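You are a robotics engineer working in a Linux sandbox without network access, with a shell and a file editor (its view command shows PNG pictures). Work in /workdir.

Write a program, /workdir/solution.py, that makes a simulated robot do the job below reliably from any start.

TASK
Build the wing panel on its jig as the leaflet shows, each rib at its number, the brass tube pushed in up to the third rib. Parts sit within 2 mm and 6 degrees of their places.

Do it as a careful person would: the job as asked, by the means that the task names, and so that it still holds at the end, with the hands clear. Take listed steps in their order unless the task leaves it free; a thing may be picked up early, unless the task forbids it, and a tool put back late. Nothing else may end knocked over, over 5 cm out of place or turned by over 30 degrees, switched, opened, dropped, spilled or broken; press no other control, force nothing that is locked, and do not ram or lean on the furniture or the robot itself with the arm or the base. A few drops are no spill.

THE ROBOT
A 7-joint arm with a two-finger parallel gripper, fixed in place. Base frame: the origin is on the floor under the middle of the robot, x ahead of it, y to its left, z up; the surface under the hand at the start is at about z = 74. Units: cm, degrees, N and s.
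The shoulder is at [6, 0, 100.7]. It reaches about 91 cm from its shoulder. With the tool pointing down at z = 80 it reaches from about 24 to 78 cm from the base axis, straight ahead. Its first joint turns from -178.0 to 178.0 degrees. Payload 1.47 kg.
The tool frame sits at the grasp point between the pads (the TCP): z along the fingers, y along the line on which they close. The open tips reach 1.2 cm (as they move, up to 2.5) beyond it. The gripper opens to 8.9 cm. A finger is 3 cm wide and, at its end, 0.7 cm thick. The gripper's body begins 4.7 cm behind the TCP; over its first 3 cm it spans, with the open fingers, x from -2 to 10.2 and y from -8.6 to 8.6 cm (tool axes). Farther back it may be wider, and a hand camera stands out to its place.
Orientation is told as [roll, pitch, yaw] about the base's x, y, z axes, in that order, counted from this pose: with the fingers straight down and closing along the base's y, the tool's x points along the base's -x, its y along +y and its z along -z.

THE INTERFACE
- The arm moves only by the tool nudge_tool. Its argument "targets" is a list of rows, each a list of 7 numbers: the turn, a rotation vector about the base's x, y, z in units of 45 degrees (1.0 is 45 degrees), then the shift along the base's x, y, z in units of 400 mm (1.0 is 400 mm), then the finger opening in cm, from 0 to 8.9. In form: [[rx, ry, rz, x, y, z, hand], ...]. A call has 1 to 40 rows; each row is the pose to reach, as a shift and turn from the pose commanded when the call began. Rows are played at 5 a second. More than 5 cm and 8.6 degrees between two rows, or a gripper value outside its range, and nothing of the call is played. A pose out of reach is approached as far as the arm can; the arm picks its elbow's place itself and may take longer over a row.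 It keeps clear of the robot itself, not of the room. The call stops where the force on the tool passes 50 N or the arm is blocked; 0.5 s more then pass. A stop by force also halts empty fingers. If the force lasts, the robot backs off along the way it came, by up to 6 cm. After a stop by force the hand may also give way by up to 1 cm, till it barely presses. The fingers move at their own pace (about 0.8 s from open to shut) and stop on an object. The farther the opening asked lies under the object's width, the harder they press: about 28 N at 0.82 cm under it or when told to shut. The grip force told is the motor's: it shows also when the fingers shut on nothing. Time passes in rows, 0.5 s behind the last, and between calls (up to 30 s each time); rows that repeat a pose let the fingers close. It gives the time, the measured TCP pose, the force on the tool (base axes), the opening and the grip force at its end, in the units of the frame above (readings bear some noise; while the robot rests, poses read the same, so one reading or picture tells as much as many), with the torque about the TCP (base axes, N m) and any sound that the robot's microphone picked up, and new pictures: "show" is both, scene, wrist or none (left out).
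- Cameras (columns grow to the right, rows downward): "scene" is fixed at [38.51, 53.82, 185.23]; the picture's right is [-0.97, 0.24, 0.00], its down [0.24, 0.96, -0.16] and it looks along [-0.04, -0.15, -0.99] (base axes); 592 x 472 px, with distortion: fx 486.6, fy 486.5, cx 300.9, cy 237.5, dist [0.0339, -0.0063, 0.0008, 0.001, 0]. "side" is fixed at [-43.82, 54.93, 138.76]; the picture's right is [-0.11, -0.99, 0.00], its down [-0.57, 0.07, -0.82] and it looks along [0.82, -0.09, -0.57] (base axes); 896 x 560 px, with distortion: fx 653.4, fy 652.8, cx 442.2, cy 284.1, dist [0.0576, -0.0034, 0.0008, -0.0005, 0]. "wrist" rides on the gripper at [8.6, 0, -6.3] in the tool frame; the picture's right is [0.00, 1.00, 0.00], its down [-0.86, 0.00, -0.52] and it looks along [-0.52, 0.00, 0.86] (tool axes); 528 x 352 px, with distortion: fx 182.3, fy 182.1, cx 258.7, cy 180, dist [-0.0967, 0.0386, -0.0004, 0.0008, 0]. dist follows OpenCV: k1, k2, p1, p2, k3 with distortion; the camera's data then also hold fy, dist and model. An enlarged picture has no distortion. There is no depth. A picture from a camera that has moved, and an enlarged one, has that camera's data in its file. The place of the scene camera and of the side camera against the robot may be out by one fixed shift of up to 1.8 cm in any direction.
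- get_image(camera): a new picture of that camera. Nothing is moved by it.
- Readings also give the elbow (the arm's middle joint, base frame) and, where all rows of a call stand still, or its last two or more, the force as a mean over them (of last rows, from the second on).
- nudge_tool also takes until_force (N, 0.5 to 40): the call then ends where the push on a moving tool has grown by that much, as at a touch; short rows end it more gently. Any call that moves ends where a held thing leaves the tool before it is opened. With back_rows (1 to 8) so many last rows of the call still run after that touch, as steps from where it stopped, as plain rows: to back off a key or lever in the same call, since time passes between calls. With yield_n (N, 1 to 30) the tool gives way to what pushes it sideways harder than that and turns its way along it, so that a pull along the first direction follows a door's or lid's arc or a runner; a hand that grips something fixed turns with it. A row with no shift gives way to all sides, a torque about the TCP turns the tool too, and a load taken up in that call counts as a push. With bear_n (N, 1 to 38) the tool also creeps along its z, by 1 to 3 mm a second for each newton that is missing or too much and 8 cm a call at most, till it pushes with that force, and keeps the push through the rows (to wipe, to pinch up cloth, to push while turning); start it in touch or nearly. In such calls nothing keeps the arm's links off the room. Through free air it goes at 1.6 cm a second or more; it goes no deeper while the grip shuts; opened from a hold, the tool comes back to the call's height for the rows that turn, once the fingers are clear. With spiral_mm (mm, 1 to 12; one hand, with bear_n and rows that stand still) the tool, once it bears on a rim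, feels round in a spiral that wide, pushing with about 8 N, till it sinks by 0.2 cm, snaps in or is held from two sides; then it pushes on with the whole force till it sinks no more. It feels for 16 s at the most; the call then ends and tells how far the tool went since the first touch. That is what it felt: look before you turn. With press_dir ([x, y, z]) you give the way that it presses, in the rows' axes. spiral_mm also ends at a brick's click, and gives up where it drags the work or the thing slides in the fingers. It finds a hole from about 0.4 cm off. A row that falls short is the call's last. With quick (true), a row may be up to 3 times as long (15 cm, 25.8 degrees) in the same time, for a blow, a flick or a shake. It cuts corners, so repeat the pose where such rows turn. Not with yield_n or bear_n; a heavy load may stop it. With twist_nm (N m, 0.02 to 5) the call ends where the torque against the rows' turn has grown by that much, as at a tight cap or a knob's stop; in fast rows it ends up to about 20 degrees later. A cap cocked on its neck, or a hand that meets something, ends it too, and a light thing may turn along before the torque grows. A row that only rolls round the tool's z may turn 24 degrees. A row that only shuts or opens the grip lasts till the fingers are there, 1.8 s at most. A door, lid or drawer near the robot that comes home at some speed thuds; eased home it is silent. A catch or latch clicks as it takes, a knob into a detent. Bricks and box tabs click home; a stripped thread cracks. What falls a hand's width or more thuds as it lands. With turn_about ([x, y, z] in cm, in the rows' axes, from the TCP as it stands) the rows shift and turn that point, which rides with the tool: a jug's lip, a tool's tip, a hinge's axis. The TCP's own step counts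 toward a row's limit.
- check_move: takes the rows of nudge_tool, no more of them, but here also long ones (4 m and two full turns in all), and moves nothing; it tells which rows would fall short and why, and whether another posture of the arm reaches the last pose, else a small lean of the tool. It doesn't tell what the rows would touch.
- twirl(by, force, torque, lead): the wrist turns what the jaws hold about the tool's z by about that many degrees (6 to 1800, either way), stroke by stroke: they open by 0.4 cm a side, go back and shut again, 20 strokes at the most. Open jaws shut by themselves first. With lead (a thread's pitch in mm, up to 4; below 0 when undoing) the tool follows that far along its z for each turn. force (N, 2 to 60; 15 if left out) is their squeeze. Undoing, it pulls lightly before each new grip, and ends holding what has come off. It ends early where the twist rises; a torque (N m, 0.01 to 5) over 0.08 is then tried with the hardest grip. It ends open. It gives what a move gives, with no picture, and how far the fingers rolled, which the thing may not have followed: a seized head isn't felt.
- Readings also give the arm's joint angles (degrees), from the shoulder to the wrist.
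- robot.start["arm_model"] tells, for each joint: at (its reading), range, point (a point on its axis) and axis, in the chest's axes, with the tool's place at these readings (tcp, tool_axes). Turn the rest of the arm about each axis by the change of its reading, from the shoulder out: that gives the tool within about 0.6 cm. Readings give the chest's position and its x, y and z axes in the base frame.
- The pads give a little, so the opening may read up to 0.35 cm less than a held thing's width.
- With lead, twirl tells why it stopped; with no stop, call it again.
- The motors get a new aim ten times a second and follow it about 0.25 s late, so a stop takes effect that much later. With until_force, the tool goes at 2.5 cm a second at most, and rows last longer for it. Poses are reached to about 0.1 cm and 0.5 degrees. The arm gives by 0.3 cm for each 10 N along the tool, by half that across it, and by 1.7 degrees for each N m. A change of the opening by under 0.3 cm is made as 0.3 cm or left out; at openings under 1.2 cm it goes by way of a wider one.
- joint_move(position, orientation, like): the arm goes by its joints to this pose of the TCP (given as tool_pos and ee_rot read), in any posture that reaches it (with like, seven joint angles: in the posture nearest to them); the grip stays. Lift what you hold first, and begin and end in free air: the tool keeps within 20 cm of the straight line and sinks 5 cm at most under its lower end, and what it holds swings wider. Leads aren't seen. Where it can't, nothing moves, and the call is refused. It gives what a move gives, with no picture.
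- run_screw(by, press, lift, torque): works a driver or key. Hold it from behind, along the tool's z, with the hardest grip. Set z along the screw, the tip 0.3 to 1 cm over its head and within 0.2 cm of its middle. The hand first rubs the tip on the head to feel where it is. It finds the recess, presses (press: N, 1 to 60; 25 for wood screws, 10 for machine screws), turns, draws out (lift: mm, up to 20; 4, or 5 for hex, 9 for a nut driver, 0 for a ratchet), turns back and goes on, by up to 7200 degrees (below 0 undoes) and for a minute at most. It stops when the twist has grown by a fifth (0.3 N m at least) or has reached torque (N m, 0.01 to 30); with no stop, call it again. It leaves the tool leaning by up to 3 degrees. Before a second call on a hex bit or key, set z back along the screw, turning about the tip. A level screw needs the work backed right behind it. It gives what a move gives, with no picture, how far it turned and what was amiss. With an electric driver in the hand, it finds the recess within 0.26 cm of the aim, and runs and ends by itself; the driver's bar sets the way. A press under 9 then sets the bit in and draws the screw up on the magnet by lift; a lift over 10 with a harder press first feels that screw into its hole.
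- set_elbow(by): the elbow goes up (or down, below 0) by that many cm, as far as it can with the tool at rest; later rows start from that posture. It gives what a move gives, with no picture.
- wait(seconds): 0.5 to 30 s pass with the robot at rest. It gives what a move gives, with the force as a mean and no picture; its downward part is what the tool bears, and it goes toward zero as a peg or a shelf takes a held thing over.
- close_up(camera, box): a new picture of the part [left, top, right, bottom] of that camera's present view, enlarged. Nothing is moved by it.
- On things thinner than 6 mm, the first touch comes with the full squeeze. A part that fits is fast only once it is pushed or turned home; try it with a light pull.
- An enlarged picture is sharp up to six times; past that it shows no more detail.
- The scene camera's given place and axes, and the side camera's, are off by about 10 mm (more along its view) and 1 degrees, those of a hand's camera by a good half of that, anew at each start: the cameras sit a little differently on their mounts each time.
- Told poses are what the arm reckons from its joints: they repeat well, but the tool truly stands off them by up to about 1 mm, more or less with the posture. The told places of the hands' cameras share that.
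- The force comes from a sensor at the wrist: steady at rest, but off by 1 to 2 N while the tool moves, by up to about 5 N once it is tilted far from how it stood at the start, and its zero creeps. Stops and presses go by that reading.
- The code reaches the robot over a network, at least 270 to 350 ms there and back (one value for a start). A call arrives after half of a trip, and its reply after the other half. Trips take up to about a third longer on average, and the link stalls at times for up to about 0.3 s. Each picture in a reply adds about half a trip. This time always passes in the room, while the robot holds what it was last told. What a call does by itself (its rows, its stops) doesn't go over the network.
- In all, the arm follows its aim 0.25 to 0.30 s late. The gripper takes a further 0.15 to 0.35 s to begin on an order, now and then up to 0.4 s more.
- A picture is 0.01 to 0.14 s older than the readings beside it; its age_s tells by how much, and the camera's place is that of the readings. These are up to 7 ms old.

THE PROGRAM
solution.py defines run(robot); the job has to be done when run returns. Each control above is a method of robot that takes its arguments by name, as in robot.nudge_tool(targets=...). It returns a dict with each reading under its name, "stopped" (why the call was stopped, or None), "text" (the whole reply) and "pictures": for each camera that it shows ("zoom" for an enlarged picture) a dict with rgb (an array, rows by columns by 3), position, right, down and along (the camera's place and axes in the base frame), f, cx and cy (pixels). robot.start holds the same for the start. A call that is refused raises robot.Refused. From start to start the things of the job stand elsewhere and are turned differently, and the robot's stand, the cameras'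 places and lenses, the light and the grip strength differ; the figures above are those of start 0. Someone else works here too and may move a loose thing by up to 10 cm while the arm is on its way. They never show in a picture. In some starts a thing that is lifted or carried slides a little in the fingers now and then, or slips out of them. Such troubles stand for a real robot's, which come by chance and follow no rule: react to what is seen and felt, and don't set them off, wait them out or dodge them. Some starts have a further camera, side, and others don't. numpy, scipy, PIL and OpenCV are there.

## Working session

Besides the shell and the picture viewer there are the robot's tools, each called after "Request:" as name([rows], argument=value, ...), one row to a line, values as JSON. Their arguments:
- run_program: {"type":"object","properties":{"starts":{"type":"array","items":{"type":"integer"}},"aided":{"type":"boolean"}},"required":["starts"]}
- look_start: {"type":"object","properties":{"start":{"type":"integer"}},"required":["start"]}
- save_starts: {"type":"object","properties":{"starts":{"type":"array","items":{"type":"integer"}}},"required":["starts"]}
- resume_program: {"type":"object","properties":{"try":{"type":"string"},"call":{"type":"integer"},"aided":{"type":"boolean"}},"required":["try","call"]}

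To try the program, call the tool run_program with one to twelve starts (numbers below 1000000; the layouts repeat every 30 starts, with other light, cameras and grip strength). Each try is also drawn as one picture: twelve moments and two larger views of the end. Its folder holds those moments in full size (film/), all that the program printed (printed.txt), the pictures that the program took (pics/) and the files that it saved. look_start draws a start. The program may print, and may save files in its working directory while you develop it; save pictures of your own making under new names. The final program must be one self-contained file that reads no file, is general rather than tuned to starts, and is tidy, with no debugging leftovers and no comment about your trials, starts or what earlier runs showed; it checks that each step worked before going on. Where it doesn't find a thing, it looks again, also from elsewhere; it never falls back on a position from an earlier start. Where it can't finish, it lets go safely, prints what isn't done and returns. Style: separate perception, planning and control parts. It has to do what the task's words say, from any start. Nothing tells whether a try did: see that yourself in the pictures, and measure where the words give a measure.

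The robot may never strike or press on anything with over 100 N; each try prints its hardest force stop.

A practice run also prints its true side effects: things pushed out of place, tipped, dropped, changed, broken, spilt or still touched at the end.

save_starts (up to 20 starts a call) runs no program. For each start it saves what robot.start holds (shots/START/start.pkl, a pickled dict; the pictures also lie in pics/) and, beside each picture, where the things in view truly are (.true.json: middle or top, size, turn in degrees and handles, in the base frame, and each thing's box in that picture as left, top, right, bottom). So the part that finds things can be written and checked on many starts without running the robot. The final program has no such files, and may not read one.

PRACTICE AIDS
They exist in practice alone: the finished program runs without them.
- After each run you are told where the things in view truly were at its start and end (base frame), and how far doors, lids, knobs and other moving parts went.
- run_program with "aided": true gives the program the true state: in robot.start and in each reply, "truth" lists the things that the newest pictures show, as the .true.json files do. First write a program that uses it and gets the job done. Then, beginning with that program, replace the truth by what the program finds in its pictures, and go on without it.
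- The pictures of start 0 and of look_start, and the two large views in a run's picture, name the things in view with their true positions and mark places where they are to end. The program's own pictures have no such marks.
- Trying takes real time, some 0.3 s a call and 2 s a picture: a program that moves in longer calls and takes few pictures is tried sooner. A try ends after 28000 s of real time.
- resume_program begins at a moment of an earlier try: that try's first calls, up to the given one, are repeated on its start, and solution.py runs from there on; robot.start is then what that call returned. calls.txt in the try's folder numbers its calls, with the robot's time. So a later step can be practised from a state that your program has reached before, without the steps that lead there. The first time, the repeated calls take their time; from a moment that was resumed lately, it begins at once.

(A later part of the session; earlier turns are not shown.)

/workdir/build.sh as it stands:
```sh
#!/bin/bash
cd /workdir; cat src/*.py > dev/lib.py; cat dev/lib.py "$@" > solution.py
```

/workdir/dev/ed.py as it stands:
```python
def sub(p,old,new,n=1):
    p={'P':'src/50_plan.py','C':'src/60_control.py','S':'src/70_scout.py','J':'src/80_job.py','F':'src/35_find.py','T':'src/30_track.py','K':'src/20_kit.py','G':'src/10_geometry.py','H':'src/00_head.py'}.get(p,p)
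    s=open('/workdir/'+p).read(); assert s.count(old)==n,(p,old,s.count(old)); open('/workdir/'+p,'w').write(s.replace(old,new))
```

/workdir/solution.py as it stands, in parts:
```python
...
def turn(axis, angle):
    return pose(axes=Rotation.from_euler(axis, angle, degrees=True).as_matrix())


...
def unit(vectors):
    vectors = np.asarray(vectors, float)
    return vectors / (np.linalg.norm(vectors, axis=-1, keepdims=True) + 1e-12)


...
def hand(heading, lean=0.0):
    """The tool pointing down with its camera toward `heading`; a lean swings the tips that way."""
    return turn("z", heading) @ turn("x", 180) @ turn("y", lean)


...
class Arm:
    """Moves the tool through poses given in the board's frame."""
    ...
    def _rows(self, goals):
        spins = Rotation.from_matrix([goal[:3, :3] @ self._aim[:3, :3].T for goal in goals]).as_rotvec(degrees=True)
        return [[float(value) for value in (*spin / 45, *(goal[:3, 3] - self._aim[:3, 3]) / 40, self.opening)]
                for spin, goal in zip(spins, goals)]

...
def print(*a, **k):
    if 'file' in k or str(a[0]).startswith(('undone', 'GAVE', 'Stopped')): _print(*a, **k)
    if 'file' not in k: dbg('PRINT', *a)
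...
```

```bash
cd /workdir; cat src/70_scout.py; cat dev/endcheck.py
```

```text
# ======================================================================================
# Looking about
# ======================================================================================

GOOD_MATCH = 0.45
SEARCH_STOPS = (24, 43, 0, -22, -40)        # along the board
THREE_SIDES = ((180, 160, 200, 135), (90, 110, 70), (0, 20, 45))


class Scout:
    """Finds the jig and the parts, and measures the parts where they sit."""

    def __init__(self, robot, pilot, parts):
        self.robot, self.pilot, self.parts = robot, pilot, parts
        self.arm, self.eye = pilot.arm, pilot.eye

    def of_kind(self, *kinds):
        return [part for part in self.parts if part.kind in kinds]

    # ---------------------------------------------------------------- the jig

    def sight_jig(self):
        """Brings the camera over the jig and corrects the board's pose by what it sees."""
        views = [View(picture) for picture in self.robot.start["pictures"].values()]
        for distance in (30, 38, 34):
            self.pilot.set_board(find_board(views))
            self.pilot.look_from((0, 4, JIG_TOP), (90,), distance)
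            view = self.eye.wide()
            fit = find_jig(view, np.eye(4))
            if fit.match > GOOD_MATCH:
                self.pilot.set_board(self.arm.board @ shift(*fit.pose[:3, 3]) @ turn("z", bearing(fit.pose[:3, 0])))
                return
            view.camera = view.told
            views = [view, View(self.robot.get_image(camera="scene")["pictures"]["scene"])]
        raise Trouble("the jig was not found")

    def calibrate(self):
        """Finds the board's exact pose and how the camera sits on the hand."""
        arm = self.arm
        sightings = []
        for x, heading, lean in ((0, 180, 0), (6, 135, 0), (0, 90, 15), (-6, 45, 0), (0, 0, 0), (0, 90, 0)):
            if self.pilot.look_from((x, 6.5, JIG_TOP), (heading,), 21, (lean,)):
                view = self.eye.wide()
                fit = find_jig(view, np.eye(4))
                if fit.match > GOOD_MATCH:
                    sightings.append((view, fit.pose))
        if len(sightings) < 4:
            raise Trouble("the jig was not seen clearly enough")
        above = shift(0, 7, JIG_TOP + finger_reach(0) + 2) @ hand(90)
        self.pilot.travel(above)
        arm.set_fingers(0)
        arm.follow([above], 0.5, guard=4)
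        if arm.follow([raised(above, -4)], 0.12, guard=3):
            raise Trouble("the jig's top was not felt")
        level = arm.tool[2, 3] - finger_reach(0) - JIG_TOP
        self.eye.mount, correction = calibrate(sightings, self.eye.mount, level)
        self.pilot.set_board(arm.board @ correction)

    # ---------------------------------------------------------------- the parts, where they are kept

    def survey_ribs(self):
        sightings = {}
        for stands in np.reshape(STANDS, (-1, 2)):
            if self.pilot.look_from((stands.mean(), 6, 1.8), (180, 160), 19, (-10, 0)):
                view = self.eye.close([(x, y, z) for x in stands for y in (-3, 15) for z in (0.6, 3)], 0.5)
                sightings.update({x: [view] for x in stands})
        for rib, frame in name_ribs(sightings, self.of_kind("rib")).items():
            rib.pose = frame

    def survey_rods(self):
        if not self.pilot.look_from((0, -11, RACK_TOP), (90,), 21, (20, 15, 10, 5)):
            return
        wide = self.eye.wide()
        ends = [self.eye.close([(x * side, y, 1.5) for x in (11, 19.5) for y in (-16, -5)], 0.5) for side in (-1, 1)]
        for kind, guess in reversed(scan_rack(wide)):
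            part = next((part for part in self.of_kind(kind) if part.pose is None), None)
            if part:
                fit = fit_part(ends, part, guess, resting_play(part), FURNITURE)
                if fit.match > 0.35:
                    part.pose = fit.pose

    def survey_tube(self):
        tube, = self.of_kind("tube")
        if not self.pilot.look_from(CRADLE, (90, 45), 17):
            return
        view = self.eye.close(CRADLE + tube.shape.corners, 1.5)
        fit = fit_part([view], tube, shift(*CRADLE), resting_play(tube), FURNITURE)
        if fit.match > GOOD_MATCH:
            tube.pose = fit.pose

    def survey(self):
        """Finds all parts before any is moved, so that none is in the way unawares."""
        self.survey_rods()
        self.survey_tube()
        self.survey_ribs()
        self.search(self.of_kind(*SMALL)[::-1], SEARCH_STOPS[:2])
        for part in self.parts:
            if part.pose is None:
                with contextlib.suppress(Trouble):
                    self.find(part)

    # ---------------------------------------------------------------- the parts, anywhere

    def look_around(self, points, margin, distance):
        """Enlarged pictures of the points from up to three sides."""
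        middle = (np.min(points, axis=0) + np.max(points, axis=0)) / 2
        return [self.eye.close(points, margin) for headings in THREE_SIDES
                if self.pilot.look_from(middle, headings, distance)]

    def examine(self, part, guess):
        """Looks closely at where a part is thought to be, and gives it its pose if it is there.
        If it lies off the pictures' middle, it is looked at once more."""
        for _ in range(2):
            points = carry(guess, part.shape.corners)
            views = self.look_around(points, 2.2, max(17, 0.6 * np.ptp(points, axis=0).max()))
            part.pose = locate(views, part, guess, surroundings(self.parts, part)) if len(views) > 1 else None
            if part.pose is None or np.linalg.norm((landmarks(part, part.pose) - landmarks(part, guess))[1]) < 2.5:
                break
            guess = part.pose

    def search(self, parts, stops):
        """Looks for the parts from over one stop after another."""
        for x in stops:
            missing = [part for part in parts if part.pose is None]
            views = self.look_around([(x + dx, y, 0) for dx in (-15, 15) for y in (-17, 17)], 1, 28) if missing else []
            for part in missing if views else ():
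                silhouettes, tried = Silhouettes(views, part, surroundings(self.parts)), []
                while part.pose is None and len(tried) < 3 and (guesses := silhouettes.poses(tried)):
                    self.examine(part, guesses[0])
                    tried.append(landmarks(part, guesses[0])[1])

    def find(self, part):
        """Looks for a part where it was last known to be, and then all over the bench."""
        part.pose, stops = None, SEARCH_STOPS
        if part.trace is not None:
            self.examine(part, part.trace)
            x = float(np.clip(part.trace[0, 3], min(stops), max(stops)))
            stops = [x, *sorted(stops, key=lambda stop: abs(stop - x))]
        self.search([part], stops)
        if part.pose is None:
            raise Trouble(f"the {part.name} was not found")

    # ---------------------------------------------------------------- the parts on the jig

    def inspect(self, parts):
        """Measures parts against the jig, each from two directions or more, and notes whether they are seated."""
        points = np.vstack([carry(part.seat, part.shape.points) for part in parts])
        low, high = points[:, 0].min(), points[:, 0].max()
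        stations = np.linspace(low + 4.5, high - 4.5, 2 + (len(parts) > 1)) if high - low > 15 else [(low + high) / 2]
        sides = [(45, -15), (135, -15)] if any(part.kind not in LONG for part in parts) else [(90, -15)]
        sides += [(210, 0)] if any(part.kind in LONG for part in parts) else []
        views = []
        for k, x in enumerate(stations):
            near = points[np.abs(points[:, 0] - x) < 7.5]
            for heading, lean in sides[::-1 if k % 2 else 1]:
                if self.pilot.look_from((near.min(axis=0) + near.max(axis=0)) / 2, (heading, 90), 19, (lean, 0)):
                    view = self.eye.close(near)
                    view.camera = inverse(self.pilot.jig_offset()) @ view.camera
                    views.append(view)
        for part in parts:
            spread = np.r_[0.2, 0.2, 0.2, np.minimum(3, 12 / lever_arms(part.shape))]
            spread[3] *= part.kind not in LONG
            if part.kind == "tube":
                spread *= (1, 0.3, 0.2, 0, 0.2, 0.3)
            fits = [fit_part(views, part, part.seat, share * spread, surroundings(self.parts, part))
                    for share in ((0.25, 1) if part.kind in RODS else (1,))]
            fit = max(fits, key=lambda fit: fit.match)
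            part.pose, part.trace = fit.pose if fit.match > 0.4 else None, part.seat
            part.done = is_seated(part)

    def review(self):
        """Checks all that has been seated; what seems amiss gets a second look of its own. A part
        with others seated on it can't have left its place, though a rib may have come to lean."""
        seated = [part for part in self.parts if part.done]
        if seated:
            self.inspect(seated)
        for part in reversed(seated):
            if not part.done:
                self.inspect([part])
            if not part.done and not is_askew(part) and self.pilot.planner.is_built_in(part, part.seat):
                part.pose, part.done = part.seat, True


"""paste 'start N' + 'truly, at the end' lines on stdin"""
import sys,re,numpy as np
np.set_printoptions(precision=2,suppress=True,linewidth=200)
for line in sys.stdin:
    if '|' not in line: continue
    tag,rest=line.split('|'); v=np.array([[float(x) for x in p.split()] for p in rest.split(';')])
    jig=v[-1][:2]; yaw=-45 if abs(v[0][0]-v[7][0])>10 else -90
    R=np.array([[np.cos(np.radians(yaw)),np.sin(np.radians(yaw))],[-np.sin(np.radians(yaw)),np.cos(np.radians(yaw))]])
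    j=R@jig
    if yaw==-45: j=np.round(j*2)/2
    want=[((k-3.5)*4.5,3.3+(12.5-.75*k-4.6)/2-6.5,79.3) for k in range(8)]+[(0,-3.2,80.2),(0,-3.2,78.4),(0,-6.3,79.85),(0,1,79.35),(0,-1.1,79.05),(0,-1.1,79.6),(-12.9,-4.8,79.2)]
    e=np.c_[v[:-1,:2]@R.T-j,v[:-1,2]]-want; n=np.linalg.norm(e,axis=1)
    print(tag,'jig',j,'ribs max',np.abs(e[:8]).max(axis=0),*[f'{a}({x:+.2f},{y:+.2f})' for a,(x,y,z) in zip(('up','low','fr','re','mt','sv','tb'),e[8:])],'worst %.2f'%n.max())
```

```bash
cd /workdir; grep -n "def unit" -A4 src/10_geometry.py; cat > dev/e4.py <<'EOF'


def run(robot):
    print(robot.start["joint angles"])
    for sign in (1, -1):
        angles = sign * np.arange(15, 226, 15)
        for name, spins in (("wrapped", (angles + 180) % 360 - 180), ("unwrapped", angles)):
            rows = [[0, 0, float(a) / 45, 0, 0, 0, 8.9] for a in spins]
            try:
                text = robot.check_move(targets=rows)["text"]
            except robot.Refused as refusal:
                text = f"refused {refusal}"
            print(sign, name, " ".join(text.split())[:260])
EOF
./build.sh dev/e4.py; tail -5 solution.py
```

```text
46:def unit(vectors):
47-    vectors = np.asarray(vectors, float)
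48-    return vectors / (np.linalg.norm(vectors, axis=-1, keepdims=True) + 1e-12)
49-
50-
            try:
                text = robot.check_move(targets=rows)["text"]
            except robot.Refused as refusal:
                text = f"refused {refusal}"
            print(sign, name, " ".join(text.split())[:260])
```

Request:
run_program(starts=[0])

```text
start 0: the program ran to its end; ended at 1 s after 4 calls; force stops 0; side effects: none; picture: runs/031_start0/film.png
truly, at the start (base frame, cm): panel rib middle [62.7, 27.8, 77.3], turned -45.0 degrees; panel rib middle [19.0, 70.9, 77.3], turned -45.0 degrees; panel rib middle [11.4, 78.0, 77.3], turned -45.0 degrees; panel rib middle [69.2, 19.6, 77.3], turned -45.0 degrees; panel rib middle [21.9, 66.4, 77.3], turned -45.0 degrees; panel rib middle [65.0, 22.8, 77.3], turned -45.0 degrees; panel rib middle [14.0, 73.3, 77.3], turned -45.0 degrees; panel rib middle [57.1, 29.6, 77.3], turned -45.0 degrees; spruce spar middle [26.0, 34.5, 77.0], turned -45.0 degrees; spruce spar middle [28.2, 36.7, 77.0], turned -45.0 degrees; carbon stringer middle [30.4, 38.9, 76.9], turned -45.0 degrees; carbon stringer middle [32.6, 41.1, 76.9], turned -45.0 degrees; servo mount middle [40.7, 24.8, 76.0], turned 153.0 degrees; aileron servo middle [69.7, 8.3, 74.6], turned -123.0 degrees; joiner tube middle [6.4, 60.1, 76.9], turned -45.0 degrees; wing board middle [36.8, 45.3, 75.5], turned -45.0 degrees
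truly, at the end (base frame, cm): panel rib middle [62.7, 27.8, 77.3], turned -45.0 degrees; panel rib middle [19.0, 70.9, 77.3], turned -45.0 degrees; panel rib middle [11.4, 78.0, 77.3], turned -45.0 degrees; panel rib middle [69.2, 19.6, 77.3], turned -45.0 degrees; panel rib middle [21.9, 66.4, 77.3], turned -45.0 degrees; panel rib middle [65.0, 22.8, 77.3], turned -45.0 degrees; panel rib middle [14.0, 73.3, 77.3], turned -45.0 degrees; panel rib middle [57.1, 29.6, 77.3], turned -45.0 degrees; spruce spar middle [26.0, 34.5, 77.0], turned -45.0 degrees; spruce spar middle [28.2, 36.7, 77.0], turned -45.0 degrees; carbon stringer middle [30.4, 38.9, 76.9], turned -45.0 degrees; carbon stringer middle [32.6, 41.1, 76.9], turned -45.0 degrees; servo mount middle [40.7, 24.8, 76.0], turned 153.0 degrees; aileron servo middle [69.7, 8.3, 74.6], turned -123.0 degrees; joiner tube middle [6.4, 60.1, 76.9], turned -45.0 degrees; wing board middle [36.8, 45.3, 75.5], turned -45.0 degrees
[72.4, 1.0, 1.2, 94.4, 0.0, 84.5, -106.3]
1 wrapped would fall short: row 9, 10, 11, 12 (row 9: joint 7 at its end (1 is at the shoulder); short by 0.0 cm and 17.0 degrees; another posture of the arm reaches the last pose)
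1 unwrapped would fall short: row 9, 10, 11, 12, 13, 14, 15 (row 9: joint 7 at its end (1 is at the shoulder); short by 0.0 cm and 17.0 degrees; another posture of the arm reaches the last pose)
-1 wrapped would fall short: row 13, 14, 15 (row 13: joint 7 at its end (1 is at the shoulder); short by 0.1 cm and 46.0 degrees; another posture of the arm reaches the last pose)
-1 unwrapped every row is in reach
```

```bash
cd /workdir/dev; python3 - <<'EOF'
from ed import sub
sub('C', '''    def _rows(self, goals):
        spins = Rotation.from_matrix([goal[:3, :3] @ self._aim[:3, :3].T for goal in goals]).as_rotvec(degrees=True)
        return [[float(value) for value in (*spin / 45, *(goal[:3, 3] - self._aim[:3, 3]) / 40, self.opening)]
                for spin, goal in zip(spins, goals)]
''', '''    def _rows(self, goals):
        """The poses as rows, whose turns run on smoothly past a half turn."""
        rows, spin = [], np.zeros(3)
        for goal in goals:
            least = Rotation.from_matrix(goal[:3, :3] @ self._aim[:3, :3].T).as_rotvec(degrees=True)
            spin = min(least, least - 360 * unit(least), key=lambda twin: np.linalg.norm(twin - spin))
            rows.append([float(value) for value in (*spin / 45, *(goal[:3, 3] - self._aim[:3, 3]) / 40, self.opening)])
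        return rows
''')
EOF
cd ..; ./build.sh; awk 'length>120' solution.py | head; tail -12 solution.py; wc -l solution.py
python3 - <<'EOF'
import sys; sys.path.insert(0,'/workdir')
import numpy as np, solution as s
a=s.Arm.__new__(s.Arm); a._aim=s.hand(20); a.opening=3
print(np.round([r[:3] for r in a._rows([s.hand(20-k,k/20) for k in range(0,330,30)]+[s.hand(20-k) for k in range(300,-100,-50)])],2).tolist())
print(a._rows([a._aim]*2))
EOF
cp -r src dev/src_032
```

```text
            self.pilot.travel(self.pilot.planner.clear_pose())


def run(robot):
    job = Job(robot)
    for step in (job.build, job.withdraw):
        try:
            step()
        except (Trouble, robot.Refused) as trouble:
            print(f"Stopped: {trouble}.")
    undone = [part.name for part in job.parts if not part.done]
    print("Not in place: " + ", ".join(undone) if undone else "The wing panel is built.")
2315 solution.py
[[0.0, 0.0, 0.0], [0.0, -0.03, -0.67], [-0.01, -0.07, -1.33], [-0.05, -0.1, -2.0], [-0.1, -0.12, -2.66], [-0.18, -0.13, -3.33], [-0.29, -0.11, -3.99], [-0.44, -0.04, -4.64], [-0.63, 0.11, -5.29], [-0.9, 0.42, -5.9], [-1.29, 1.09, -6.41], [0.0, 0.0, -6.67], [0.0, 0.0, -5.56], [-0.0, 0.0, -4.44], [-0.0, 0.0, -3.33], [-0.0, -0.0, -2.22], [-0.0, 0.0, -1.11], [0.0, 0.0, 0.0], [0.0, -0.0, 1.11]]
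[[0.0, 0.0, 0.0, 0.0, 0.0, 0.0, 3.0], [0.0, 0.0, 0.0, 0.0, 0.0, 0.0, 3.0]]
```

Request:
run_program(starts=[130,131,133,135,137,139,142,143,145,147,149,152])

```text
start 130: the program ran to its end; ended at 1386 s after 711 calls; force stops 0; side effects: none; picture: runs/032_start130/film.png
truly, at the start (base frame, cm): panel rib middle [55.6, 20.7, 77.3], turned -45.0 degrees; panel rib middle [11.9, 63.8, 77.3], turned -45.0 degrees; panel rib middle [4.3, 70.9, 77.3], turned -45.0 degrees; panel rib middle [62.2, 12.5, 77.3], turned -45.0 degrees; panel rib middle [14.8, 59.4, 77.3], turned -45.0 degrees; panel rib middle [58.0, 15.7, 77.3], turned -45.0 degrees; panel rib middle [6.9, 66.2, 77.3], turned -45.0 degrees; panel rib middle [50.1, 22.5, 77.3], turned -45.0 degrees; spruce spar middle [18.9, 27.4, 77.0], turned -45.0 degrees; spruce spar middle [21.1, 29.6, 77.0], turned -45.0 degrees; carbon stringer middle [23.3, 31.8, 76.9], turned -45.0 degrees; carbon stringer middle [25.5, 34.0, 76.9], turned -45.0 degrees; servo mount middle [48.2, 4.2, 76.0], turned 37.0 degrees; aileron servo middle [68.9, 11.5, 75.4], turned 71.0 degrees; joiner tube middle [-0.7, 53.0, 76.9], turned -45.0 degrees; wing board middle [29.7, 38.2, 75.5], turned -45.0 degrees
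truly, at the end (base frame, cm): panel rib middle [23.7, 54.5, 79.3], turned -45.0 degrees; panel rib middle [26.6, 51.0, 79.3], turned -45.0 degrees; panel rib middle [29.6, 47.6, 79.3], turned -45.0 degrees; panel rib middle [32.5, 44.2, 79.3], turned -45.0 degrees; panel rib middle [35.4, 40.7, 79.3], turned -45.0 degrees; panel rib middle [38.3, 37.3, 79.3], turned -45.0 degrees; panel rib middle [41.2, 33.8, 79.3], turned -45.0 degrees; panel rib middle [44.1, 30.4, 79.3], turned -45.0 degrees; spruce spar middle [32.1, 40.6, 80.2], turned -45.0 degrees; spruce spar middle [32.0, 40.6, 78.4], turned -45.0 degrees; carbon stringer middle [29.9, 38.3, 79.8], turned -45.0 degrees; carbon stringer middle [35.1, 43.5, 79.3], turned -45.0 degrees; servo mount middle [33.6, 42.0, 79.0], turned -45.0 degrees; aileron servo middle [33.6, 42.0, 79.6], turned -45.0 degrees; joiner tube middle [21.9, 48.6, 79.1], turned -45.0 degrees; wing jig middle [34.3, 42.8, 77.1], turned -45.0 degrees
The wing panel is built.

start 131: the program ran to its end; ended at 1519 s after 749 calls; force stops 0; side effects: none; picture: runs/032_start131/film.png
truly, at the start (base frame, cm): panel rib middle [53.9, -9.7, 77.3], turned -90.0 degrees; panel rib middle [53.6, 51.7, 77.3], turned -90.0 degrees; panel rib middle [53.2, 62.1, 77.3], turned -90.0 degrees; panel rib middle [52.8, -20.1, 77.3], turned -90.0 degrees; panel rib middle [52.5, 46.5, 77.3], turned -90.0 degrees; panel rib middle [52.1, -14.9, 77.3], turned -90.0 degrees; panel rib middle [51.7, 56.9, 77.3], turned -90.0 degrees; panel rib middle [51.3, -4.5, 77.3], turned -90.0 degrees; spruce spar middle [32.8, 21.0, 77.0], turned -90.0 degrees; spruce spar middle [35.9, 21.0, 77.0], turned -90.0 degrees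; carbon stringer middle [39.0, 21.0, 76.9], turned -90.0 degrees; carbon stringer middle [42.1, 21.0, 76.9], turned -90.0 degrees; servo mount middle [38.5, -26.7, 75.0], turned 29.0 degrees; aileron servo middle [49.4, -25.8, 75.4], turned -57.0 degrees; joiner tube middle [37.0, 53.0, 76.9], turned -90.0 degrees; wing board middle [48.0, 21.0, 75.5], turned -90.0 degrees
truly, at the end (base frame, cm): panel rib middle [55.2, 36.7, 79.3], turned -90.0 degrees; panel rib middle [54.9, 32.2, 79.3], turned -90.0 degrees; panel rib middle [54.5, 27.8, 79.3], turned -90.0 degrees; panel rib middle [54.1, 23.3, 79.3], turned -90.0 degrees; panel rib middle [53.8, 18.8, 79.3], turned -90.0 degrees; panel rib middle [53.4, 14.3, 79.3], turned -90.0 degrees; panel rib middle [53.0, 9.8, 79.3], turned -90.0 degrees; panel rib middle [52.7, 5.2, 79.3], turned -90.0 degrees; spruce spar middle [51.3, 21.1, 80.2], turned -90.0 degrees; spruce spar middle [51.3, 21.0, 78.4], turned -90.0 degrees; carbon stringer middle [48.2, 21.0, 79.8], turned -90.0 degrees; carbon stringer middle [55.5, 20.9, 79.3], turned -90.0 degrees; servo mount middle [53.5, 21.0, 79.0], turned -90.0 degrees; aileron servo middle [53.5, 21.0, 79.6], turned -90.0 degrees; joiner tube middle [49.6, 34.0, 79.1], turned -90.0 degrees; wing jig middle [54.5, 21.0, 77.1], turned -90.0 degrees
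The wing panel is built.

start 133: the program ran to its end; ended at 1437 s after 766 calls; force stops 0; side effects: none; picture: runs/032_start133/film.png
truly, at the start (base frame, cm): panel rib middle [48.5, 27.8, 77.3], turned -45.0 degrees; panel rib middle [4.9, 70.9, 77.3], turned -45.0 degrees; panel rib middle [-2.8, 78.0, 77.3], turned -45.0 degrees; panel rib middle [55.1, 19.6, 77.3], turned -45.0 degrees; panel rib middle [7.7, 66.4, 77.3], turned -45.0 degrees; panel rib middle [50.9, 22.8, 77.3], turned -45.0 degrees; panel rib middle [-0.1, 73.3, 77.3], turned -45.0 degrees; panel rib middle [43.0, 29.6, 77.3], turned -45.0 degrees; spruce spar middle [11.9, 34.5, 77.0], turned -45.0 degrees; spruce spar middle [14.1, 36.7, 77.0], turned -45.0 degrees; carbon stringer middle [16.3, 38.9, 76.9], turned -45.0 degrees; carbon stringer middle [18.5, 41.1, 76.9], turned -45.0 degrees; servo mount middle [59.1, 29.4, 76.0], turned -92.0 degrees; aileron servo middle [59.1, 12.0, 75.4], turned 158.0 degrees; joiner tube middle [-7.8, 60.1, 76.9], turned -45.0 degrees; wing board middle [22.6, 45.3, 75.5], turned -45.0 degrees
truly, at the end (base frame, cm): panel rib middle [16.7, 61.5, 79.3], turned -45.0 degrees; panel rib middle [19.6, 58.1, 79.3], turned -45.0 degrees; panel rib middle [22.5, 54.6, 79.3], turned -45.0 degrees; panel rib middle [25.4, 51.2, 79.3], turned -45.0 degrees; panel rib middle [28.4, 47.7, 79.3], turned -45.0 degrees; panel rib middle [31.3, 44.3, 79.3], turned -45.0 degrees; panel rib middle [34.2, 40.9, 79.3], turned -45.0 degrees; panel rib middle [37.1, 37.4, 79.3], turned -45.0 degrees; spruce spar middle [25.0, 47.7, 80.2], turned -45.0 degrees; spruce spar middle [25.0, 47.6, 78.4], turned -45.0 degrees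; carbon stringer middle [22.9, 45.4, 79.8], turned -45.0 degrees; carbon stringer middle [28.0, 50.6, 79.3], turned -45.0 degrees; servo mount middle [26.6, 49.1, 79.0], turned -45.0 degrees; aileron servo middle [26.6, 49.1, 79.6], turned -45.0 degrees; joiner tube middle [14.8, 55.7, 79.1], turned -45.0 degrees; wing jig middle [27.3, 49.8, 77.1], turned -45.0 degrees
The wing panel is built.

start 135: the program ran to its end; ended at 2243 s after 1185 calls; force stops 0; side effects: none; picture: runs/032_start135/film.png
truly, at the start (base frame, cm): panel rib middle [48.9, -14.7, 77.3], turned -90.0 degrees; panel rib middle [48.6, 46.7, 77.3], turned -90.0 degrees; panel rib middle [48.2, 57.1, 77.3], turned -90.0 degrees; panel rib middle [47.8, -25.1, 77.3], turned -90.0 degrees; panel rib middle [47.5, 41.5, 77.3], turned -90.0 degrees; panel rib middle [47.1, -19.9, 77.3], turned -90.0 degrees; panel rib middle [46.7, 51.9, 77.3], turned -90.0 degrees; panel rib middle [46.3, -9.5, 77.3], turned -90.0 degrees; spruce spar middle [27.8, 16.0, 77.0], turned -90.0 degrees; spruce spar middle [30.9, 16.0, 77.0], turned -90.0 degrees; carbon stringer middle [34.0, 16.0, 76.9], turned -90.0 degrees; carbon stringer middle [37.1, 16.0, 76.9], turned -90.0 degrees; servo mount middle [37.5, -12.7, 76.0], turned 93.0 degrees; aileron servo middle [36.8, -20.4, 76.9], turned -106.0 degrees; joiner tube middle [32.0, 48.0, 76.9], turned -90.0 degrees; wing jig middle [49.5, 16.0, 77.1], turned -90.0 degrees
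truly, at the end (base frame, cm): panel rib middle [50.4, 31.7, 79.3], turned -90.0 degrees; panel rib middle [50.0, 27.2, 79.3], turned -90.0 degrees; panel rib middle [49.6, 22.7, 79.3], turned -90.0 degrees; panel rib middle [49.2, 18.2, 79.3], turned -90.0 degrees; panel rib middle [48.9, 13.7, 79.3], turned -90.0 degrees; panel rib middle [48.5, 9.2, 79.3], turned -90.0 degrees; panel rib middle [48.1, 4.7, 79.3], turned -90.0 degrees; panel rib middle [47.7, 0.2, 79.3], turned -90.0 degrees; spruce spar middle [46.4, 16.0, 80.2], turned -90.0 degrees; spruce spar middle [46.4, 16.0, 78.4], turned -90.0 degrees; carbon stringer middle [43.3, 16.0, 79.8], turned -90.0 degrees; carbon stringer middle [50.6, 15.9, 79.3], turned -90.0 degrees; servo mount middle [48.5, 16.0, 79.0], turned 90.0 degrees; aileron servo middle [48.6, 16.0, 79.6], turned -90.0 degrees; joiner tube middle [44.8, 28.9, 79.1], turned -90.0 degrees; wing jig middle [49.5, 16.0, 77.1], turned -90.0 degrees
lower spar: it is no longer where it was
lower spar: it is no longer where it was
lower spar: it is no longer where it was
The wing panel is built.

start 137: the program ran to its end; ended at 1937 s after 992 calls; force stops 0; side effects: none; picture: runs/032_start137/film.png
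truly, at the start (base frame, cm): panel rib middle [48.5, 27.8, 77.3], turned -45.0 degrees; panel rib middle [4.8, 70.9, 77.3], turned -45.0 degrees; panel rib middle [-2.8, 78.0, 77.3], turned -45.0 degrees; panel rib middle [55.1, 19.6, 77.3], turned -45.0 degrees; panel rib middle [7.7, 66.4, 77.3], turned -45.0 degrees; panel rib middle [50.9, 22.8, 77.3], turned -45.0 degrees; panel rib middle [-0.2, 73.3, 77.3], turned -45.0 degrees; panel rib middle [43.0, 29.6, 77.3], turned -45.0 degrees; spruce spar middle [11.9, 34.5, 77.0], turned -45.0 degrees; spruce spar middle [14.1, 36.7, 77.0], turned -45.0 degrees; carbon stringer middle [16.3, 38.9, 76.9], turned -45.0 degrees; carbon stringer middle [18.4, 41.1, 76.9], turned -45.0 degrees; servo mount middle [40.9, 10.8, 76.0], turned 67.0 degrees; aileron servo middle [45.3, 6.3, 76.9], turned -4.0 degrees; joiner tube middle [-7.8, 60.1, 76.9], turned -45.0 degrees; parts box middle [66.3, -22.3, 97.2], turned -132.0 degrees
truly, at the end (base frame, cm): panel rib middle [16.6, 61.5, 79.3], turned -45.0 degrees; panel rib middle [19.5, 58.1, 79.3], turned -45.0 degrees; panel rib middle [22.4, 54.6, 79.3], turned -45.0 degrees; panel rib middle [25.3, 51.2, 79.3], turned -45.0 degrees; panel rib middle [28.2, 47.7, 79.3], turned -45.0 degrees; panel rib middle [31.1, 44.3, 79.3], turned -45.0 degrees; panel rib middle [34.1, 40.8, 79.3], turned -45.0 degrees; panel rib middle [37.0, 37.4, 79.3], turned -45.0 degrees; spruce spar middle [24.9, 47.6, 80.2], turned -45.0 degrees; spruce spar middle [24.9, 47.6, 78.4], turned -45.0 degrees; carbon stringer middle [22.7, 45.4, 79.8], turned -45.0 degrees; carbon stringer middle [27.9, 50.5, 79.3], turned -45.0 degrees; servo mount middle [26.4, 49.0, 79.0],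 turned 135.0 degrees; aileron servo middle [26.3, 49.0, 79.6], turned -45.0 degrees; joiner tube middle [14.6, 55.6, 79.1], turned -45.0 degrees; wing jig middle [27.2, 49.9, 77.1], turned -45.0 degrees
The wing panel is built.

start 139: the program ran to its end; ended at 1740 s after 906 calls; force stops 0; side effects: none; picture: runs/032_start139/film.png
truly, at the start (base frame, cm): panel rib middle [55.6, 20.7, 77.3], turned -45.0 degrees; panel rib middle [11.9, 63.8, 77.3], turned -45.0 degrees; panel rib middle [4.3, 70.9, 77.3], turned -45.0 degrees; panel rib middle [62.2, 12.5, 77.3], turned -45.0 degrees; panel rib middle [14.8, 59.4, 77.3], turned -45.0 degrees; panel rib middle [58.0, 15.7, 77.3], turned -45.0 degrees; panel rib middle [6.9, 66.2, 77.3], turned -45.0 degrees; panel rib middle [50.1, 22.5, 77.3], turned -45.0 degrees; spruce spar middle [18.9, 27.4, 77.0], turned -45.0 degrees; spruce spar middle [21.1, 29.6, 77.0], turned -45.0 degrees; carbon stringer middle [23.3, 31.8, 76.9], turned -45.0 degrees; carbon stringer middle [25.5, 34.0, 76.9], turned -45.0 degrees; servo mount middle [50.7, 5.5, 76.0], turned -107.0 degrees; aileron servo middle [58.2, 4.2, 76.9], turned 129.0 degrees; joiner tube middle [-0.7, 53.0, 76.9], turned -45.0 degrees; wing jig middle [34.3, 42.8, 77.1], turned -45.0 degrees
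truly, at the end (base frame, cm): panel rib middle [23.7, 54.5, 79.3], turned -45.0 degrees; panel rib middle [26.6, 51.1, 79.3], turned -45.0 degrees; panel rib middle [29.6, 47.6, 79.3], turned -45.0 degrees; panel rib middle [32.5, 44.2, 79.3], turned -45.0 degrees; panel rib middle [35.4, 40.7, 79.3], turned -45.0 degrees; panel rib middle [38.3, 37.3, 79.3], turned -45.0 degrees; panel rib middle [41.2, 33.8, 79.3], turned -45.0 degrees; panel rib middle [44.1, 30.4, 79.3], turned -45.0 degrees; spruce spar middle [32.0, 40.6, 80.2], turned -45.0 degrees; spruce spar middle [32.1, 40.5, 78.4], turned -45.0 degrees; carbon stringer middle [29.9, 38.3, 79.8], turned -45.0 degrees; carbon stringer middle [35.0, 43.5, 79.3], turned -45.0 degrees; servo mount middle [33.5, 42.1, 79.0], turned -45.0 degrees; aileron servo middle [33.5, 42.1, 79.6], turned -45.0 degrees; joiner tube middle [21.8, 48.6, 79.1], turned -45.0 degrees; wing jig middle [34.3, 42.8, 77.1], turned -45.0 degrees
rib W3: it slipped out of the fingers
upper spar: it slipped out of the fingers
The wing panel is built.

start 142: the program ran to its end; ended at 6460 s after 3361 calls; force stops 0; side effects: none; picture: runs/032_start142/film.png
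truly, at the start (base frame, cm): panel rib middle [62.7, 27.8, 77.3], turned -45.0 degrees; panel rib middle [19.0, 70.9, 77.3], turned -45.0 degrees; panel rib middle [11.4, 78.0, 77.3], turned -45.0 degrees; panel rib middle [69.2, 19.6, 77.3], turned -45.0 degrees; panel rib middle [21.9, 66.4, 77.3], turned -45.0 degrees; panel rib middle [65.0, 22.8, 77.3], turned -45.0 degrees; panel rib middle [14.0, 73.3, 77.3], turned -45.0 degrees; panel rib middle [57.1, 29.6, 77.3], turned -45.0 degrees; spruce spar middle [26.0, 34.5, 77.0], turned -45.0 degrees; spruce spar middle [28.2, 36.7, 77.0], turned -45.0 degrees; carbon stringer middle [30.4, 38.9, 76.9], turned -45.0 degrees; carbon stringer middle [32.6, 41.1, 76.9], turned -45.0 degrees; servo mount middle [46.8, 25.0, 76.0], turned 160.0 degrees; aileron servo middle [51.3, 27.6, 76.9], turned 55.0 degrees; joiner tube middle [6.4, 60.1, 76.9], turned -45.0 degrees; wing board middle [36.8, 45.3, 75.5], turned -45.0 degrees
truly, at the end (base frame, cm): panel rib middle [30.8, 61.6, 79.3], turned -45.0 degrees; panel rib middle [36.9, 55.0, 79.3], turned -45.0 degrees; panel rib middle [33.5, 57.9, 79.3], turned -45.0 degrees; panel rib middle [39.6, 51.3, 79.3], turned -45.0 degrees; panel rib middle [42.5, 47.8, 79.3], turned -45.0 degrees; panel rib middle [45.4, 44.4, 79.3], turned -45.0 degrees; panel rib middle [48.3, 41.0, 79.3], turned -45.0 degrees; panel rib middle [51.3, 37.5, 79.3], turned -45.0 degrees; spruce spar middle [39.3, 47.6, 80.2], turned -45.0 degrees; spruce spar middle [39.1, 47.7, 78.4], turned -45.0 degrees; carbon stringer middle [37.1, 45.4, 79.8], turned -45.0 degrees; carbon stringer middle [42.1, 50.6, 79.3], turned -45.0 degrees; servo mount middle [40.7, 49.2, 79.0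], turned 135.0 degrees; aileron servo middle [40.7, 49.3, 79.6], turned -45.0 degrees; joiner tube middle [6.2, 60.3, 76.9], turned -45.0 degrees; wing jig middle [41.4, 49.9, 77.1], turned -45.0 degrees
rib W2: it did not go in
joiner tube: it did not go through the holes
joiner tube: it is not in line with the hole
joiner tube: it did not go through the holes
joiner tube: it did not go through the holes
joiner tube: it did not go through the holes
joiner tube: it did not go through the holes
joiner tube: it is not in line with the hole
joiner tube: it is not in line with the hole
joiner tube: it did not go through the holes
joiner tube: it did not go through the holes
joiner tube: it did not go through the holes
Stopped: the joiner tube could not be fitted.
Not in place: joiner tube

start 143: the program ran to its end; ended at 1710 s after 813 calls; force stops 0; side effects: none; picture: runs/032_start143/film.png
truly, at the start (base frame, cm): panel rib middle [49.0, -24.7, 77.3], turned -90.0 degrees; panel rib middle [48.6, 36.7, 77.3], turned -90.0 degrees; panel rib middle [48.2, 47.1, 77.3], turned -90.0 degrees; panel rib middle [47.8, -35.1, 77.3], turned -90.0 degrees; panel rib middle [47.4, 31.5, 77.3], turned -90.0 degrees; panel rib middle [47.1, -29.9, 77.3], turned -90.0 degrees; panel rib middle [46.7, 41.9, 77.3], turned -90.0 degrees; panel rib middle [46.3, -19.5, 77.3], turned -90.0 degrees; spruce spar middle [27.8, 6.0, 77.0], turned -90.0 degrees; spruce spar middle [30.9, 6.0, 77.0], turned -90.0 degrees; carbon stringer middle [34.0, 6.0, 76.9], turned -90.0 degrees; carbon stringer middle [37.1, 6.0, 76.9], turned -90.0 degrees; servo mount middle [36.6, -40.3, 74.5], turned 2.0 degrees; aileron servo middle [47.9, -42.0, 74.6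], turned -13.0 degrees; joiner tube middle [32.0, 38.0, 76.9], turned -90.0 degrees; parts box middle [26.1, -72.7, 97.2], turned -177.0 degrees
truly, at the end (base frame, cm): panel rib middle [50.3, 21.7, 79.3], turned -90.0 degrees; panel rib middle [49.9, 17.2, 79.3], turned -90.0 degrees; panel rib middle [49.5, 12.7, 79.3], turned -90.0 degrees; panel rib middle [49.2, 8.3, 79.3], turned -90.0 degrees; panel rib middle [48.8, 3.7, 79.3], turned -90.0 degrees; panel rib middle [48.4, -0.8, 79.3], turned -90.0 degrees; panel rib middle [48.1, -5.3, 79.3], turned -90.0 degrees; panel rib middle [47.7, -9.8, 79.3], turned -90.0 degrees; spruce spar middle [46.4, 5.9, 80.2], turned -90.0 degrees; spruce spar middle [46.3, 6.0, 78.4], turned -90.0 degrees; carbon stringer middle [43.3, 5.9, 79.8], turned -90.0 degrees; carbon stringer middle [50.5, 5.9, 79.3], turned -90.0 degrees; servo mount middle [48.4, 6.0, 79.0], turned 90.0 degrees; aileron servo middle [48.4, 6.1, 79.6], turned -90.0 degrees; joiner tube middle [44.8, 18.9, 79.1], turned -90.0 degrees; wing jig middle [49.5, 6.0, 77.1], turned -90.0 degrees
servo mount: no way was found to take hold of it
The wing panel is built.

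start 145: the program ran to its end; ended at 1449 s after 741 calls; force stops 0; side effects: none; picture: runs/032_start145/film.png
truly, at the start (base frame, cm): panel rib middle [48.5, 27.8, 77.3], turned -45.0 degrees; panel rib middle [4.8, 70.9, 77.3], turned -45.0 degrees; panel rib middle [-2.8, 78.0, 77.3], turned -45.0 degrees; panel rib middle [55.1, 19.6, 77.3], turned -45.0 degrees; panel rib middle [7.7, 66.4, 77.3], turned -45.0 degrees; panel rib middle [50.9, 22.8, 77.3], turned -45.0 degrees; panel rib middle [-0.2, 73.3, 77.3], turned -45.0 degrees; panel rib middle [43.0, 29.6, 77.3], turned -45.0 degrees; spruce spar middle [11.9, 34.5, 77.0], turned -45.0 degrees; spruce spar middle [14.1, 36.7, 77.0], turned -45.0 degrees; carbon stringer middle [16.3, 38.9, 76.9], turned -45.0 degrees; carbon stringer middle [18.4, 41.1, 76.9], turned -45.0 degrees; servo mount middle [36.8, 14.4, 76.0], turned 57.0 degrees; aileron servo middle [57.1, 31.5, 76.9], turned -62.0 degrees; joiner tube middle [-7.8, 60.1, 76.9], turned -45.0 degrees; wing board middle [22.6, 45.3, 75.5], turned -45.0 degrees
truly, at the end (base frame, cm): panel rib middle [16.6, 61.5, 79.3], turned -45.0 degrees; panel rib middle [19.5, 58.1, 79.3], turned -45.0 degrees; panel rib middle [22.5, 54.7, 79.3], turned -45.0 degrees; panel rib middle [25.4, 51.2, 79.3], turned -45.0 degrees; panel rib middle [28.3, 47.8, 79.3], turned -45.0 degrees; panel rib middle [31.2, 44.3, 79.3], turned -45.0 degrees; panel rib middle [34.2, 40.9, 79.3], turned -45.0 degrees; panel rib middle [37.1, 37.4, 79.3], turned -45.0 degrees; spruce spar middle [24.9, 47.6, 80.2], turned -45.0 degrees; spruce spar middle [25.0, 47.6, 78.4], turned -45.0 degrees; carbon stringer middle [22.8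, 45.5, 79.8], turned -45.0 degrees; carbon stringer middle [28.0, 50.6, 79.3], turned -45.0 degrees; servo mount middle [26.4, 49.2, 79.0], turned 135.0 degrees; aileron servo middle [26.4, 49.2, 79.6], turned -45.0 degrees; joiner tube middle [14.7, 55.6, 79.1], turned -45.0 degrees; wing jig middle [27.2, 49.9, 77.1], turned -45.0 degrees
The wing panel is built.

start 147: the program ran to its end; ended at 1801 s after 865 calls; force stops 0; side effects: none; picture: runs/032_start147/film.png
truly, at the start (base frame, cm): panel rib middle [62.7, 27.8, 77.3], turned -45.0 degrees; panel rib middle [19.0, 70.9, 77.3], turned -45.0 degrees; panel rib middle [11.4, 78.0, 77.3], turned -45.0 degrees; panel rib middle [69.2, 19.6, 77.3], turned -45.0 degrees; panel rib middle [21.9, 66.4, 77.3], turned -45.0 degrees; panel rib middle [65.0, 22.8, 77.3], turned -45.0 degrees; panel rib middle [14.0, 73.3, 77.3], turned -45.0 degrees; panel rib middle [57.1, 29.6, 77.3], turned -45.0 degrees; spruce spar middle [26.0, 34.5, 77.0], turned -45.0 degrees; spruce spar middle [28.2, 36.7, 77.0], turned -45.0 degrees; carbon stringer middle [30.4, 38.9, 76.9], turned -45.0 degrees; carbon stringer middle [32.6, 41.1, 76.9], turned -45.0 degrees; servo mount middle [66.9, 12.0, 76.0], turned 76.0 degrees; aileron servo middle [63.2, 5.1, 75.4], turned 8.0 degrees; joiner tube middle [6.4, 60.1, 76.9], turned -45.0 degrees; wing board middle [36.8, 45.3, 75.5], turned -45.0 degrees
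truly, at the end (base frame, cm): panel rib middle [30.8, 61.6, 79.3], turned -45.0 degrees; panel rib middle [33.7, 58.1, 79.3], turned -45.0 degrees; panel rib middle [36.6, 54.7, 79.3], turned -45.0 degrees; panel rib middle [39.5, 51.2, 79.3], turned -45.0 degrees; panel rib middle [42.5, 47.8, 79.3], turned -45.0 degrees; panel rib middle [45.4, 44.3, 79.3], turned -45.0 degrees; panel rib middle [48.3, 40.9, 79.3], turned -45.0 degrees; panel rib middle [51.2, 37.4, 79.3], turned -45.0 degrees; spruce spar middle [39.2, 47.7, 80.2], turned -45.0 degrees; spruce spar middle [39.1, 47.7, 78.4], turned -45.0 degrees; carbon stringer middle [37.1, 45.4, 79.8], turned -45.0 degrees; carbon stringer middle [42.2, 50.6, 79.3], turned -45.0 degrees; servo mount middle [40.6, 49.2, 79.0], turned 136.0 degrees; aileron servo middle [40.6, 49.2, 79.6], turned -44.0 degrees; joiner tube middle [28.9, 55.7, 79.1], turned -45.0 degrees; wing jig middle [41.4, 49.9, 77.1], turned -45.0 degrees
The wing panel is built.

start 149: the program ran to its end; ended at 1863 s after 965 calls; force stops 0; side effects: none; picture: runs/032_start149/film.png
truly, at the start (base frame, cm): panel rib middle [48.5, 27.8, 77.3], turned -45.0 degrees; panel rib middle [4.8, 70.9, 77.3], turned -45.0 degrees; panel rib middle [-2.8, 78.0, 77.3], turned -45.0 degrees; panel rib middle [55.1, 19.6, 77.3], turned -45.0 degrees; panel rib middle [7.7, 66.4, 77.3], turned -45.0 degrees; panel rib middle [50.9, 22.8, 77.3], turned -45.0 degrees; panel rib middle [-0.2, 73.3, 77.3], turned -45.0 degrees; panel rib middle [43.0, 29.6, 77.3], turned -45.0 degrees; spruce spar middle [11.9, 34.5, 77.0], turned -45.0 degrees; spruce spar middle [14.1, 36.7, 77.0], turned -45.0 degrees;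 carbon stringer middle [16.3, 38.9, 76.9], turned -45.0 degrees; carbon stringer middle [18.4, 41.1, 76.9], turned -45.0 degrees; servo mount middle [33.3, 21.1, 76.0], turned -107.0 degrees; aileron servo middle [49.9, 10.3, 76.9], turned -120.0 degrees; joiner tube middle [-7.8, 60.1, 76.9], turned -45.0 degrees; parts box middle [66.3, -22.3, 97.2], turned -132.0 degrees
truly, at the end (base frame, cm): panel rib middle [16.6, 61.5, 79.3], turned -45.0 degrees; panel rib middle [19.5, 58.0, 79.3], turned -45.0 degrees; panel rib middle [22.4, 54.6, 79.3], turned -45.0 degrees; panel rib middle [25.3, 51.2, 79.3], turned -45.0 degrees; panel rib middle [28.3, 47.7, 79.3], turned -45.0 degrees; panel rib middle [31.2, 44.3, 79.3], turned -45.0 degrees; panel rib middle [34.1, 40.8, 79.3], turned -45.0 degrees; panel rib middle [37.0, 37.4, 79.3], turned -45.0 degrees; spruce spar middle [25.0, 47.5, 80.2], turned -45.0 degrees; spruce spar middle [24.9, 47.6, 78.4], turned -45.0 degrees; carbon stringer middle [22.7, 45.4, 79.8], turned -45.0 degrees; carbon stringer middle [27.9, 50.6, 79.3], turned -45.0 degrees; servo mount middle [26.4, 49.1, 79.0], turned -45.0 degrees; aileron servo middle [26.3, 49.1, 79.6], turned -45.0 degrees; joiner tube middle [14.6, 55.5, 79.1], turned -45.0 degrees; wing jig middle [27.2, 49.9, 77.1], turned -45.0 degrees
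rib W7: it slipped out of the fingers
joiner tube: it did not go through the holes
joiner tube: it is not in line with the hole
The wing panel is built.

start 152: the program ran to its end; ended at 2061 s after 973 calls; force stops 0; side effects: none; picture: runs/032_start152/film.png
truly, at the start (base frame, cm): panel rib middle [66.2, 24.2, 77.3], turned -45.0 degrees; panel rib middle [22.5, 67.4, 77.3], turned -45.0 degrees; panel rib middle [14.9, 74.5, 77.3], turned -45.0 degrees; panel rib middle [72.8, 16.1, 77.3], turned -45.0 degrees; panel rib middle [25.4, 62.9, 77.3], turned -45.0 degrees; panel rib middle [68.6, 19.2, 77.3], turned -45.0 degrees; panel rib middle [17.5, 69.7, 77.3], turned -45.0 degrees; panel rib middle [60.7, 26.1, 77.3], turned -45.0 degrees; spruce spar middle [29.6, 31.0, 77.0], turned -45.0 degrees; spruce spar middle [31.7, 33.2, 77.0], turned -45.0 degrees; carbon stringer middle [33.9, 35.4, 76.9], turned -45.0 degrees; carbon stringer middle [36.1, 37.6, 76.9], turned -45.0 degrees; servo mount middle [82.0, 15.0, 74.5], turned -172.0 degrees; aileron servo middle [71.5, 6.9, 74.6], turned 28.0 degrees; joiner tube middle [9.9, 56.6, 76.9], turned -45.0 degrees; wing board middle [40.3, 41.7, 75.5], turned -45.0 degrees
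truly, at the end (base frame, cm): panel rib middle [34.3, 57.9, 79.3], turned -45.0 degrees; panel rib middle [37.2, 54.5, 79.3], turned -45.0 degrees; panel rib middle [40.1, 51.1, 79.3], turned -45.0 degrees; panel rib middle [43.0, 47.6, 79.3], turned -45.0 degrees; panel rib middle [45.9, 44.2, 79.3], turned -45.0 degrees; panel rib middle [48.8, 40.8, 79.3], turned -45.0 degrees; panel rib middle [51.8, 37.3, 79.3], turned -45.0 degrees; panel rib middle [54.7, 33.9, 79.3], turned -45.0 degrees; spruce spar middle [42.6, 44.0, 80.2], turned -45.0 degrees; spruce spar middle [42.6, 44.0, 78.4], turned -45.0 degrees; carbon stringer middle [40.4, 41.9, 79.9], turned -45.0 degrees; carbon stringer middle [45.6, 47.0, 79.4], turned -45.0 degrees; servo mount middle [44.1, 45.6, 79.0], turned 135.0 degrees; aileron servo middle [44.1, 45.6, 79.6], turned -45.0 degrees; joiner tube middle [32.3, 52.0, 79.1], turned -45.0 degrees; wing jig middle [44.9, 46.3, 77.1], turned -45.0 degrees
joiner tube: it is not in line with the hole
joiner tube: it is not in line with the hole
joiner tube: it is not in line with the hole
The wing panel is built.
```

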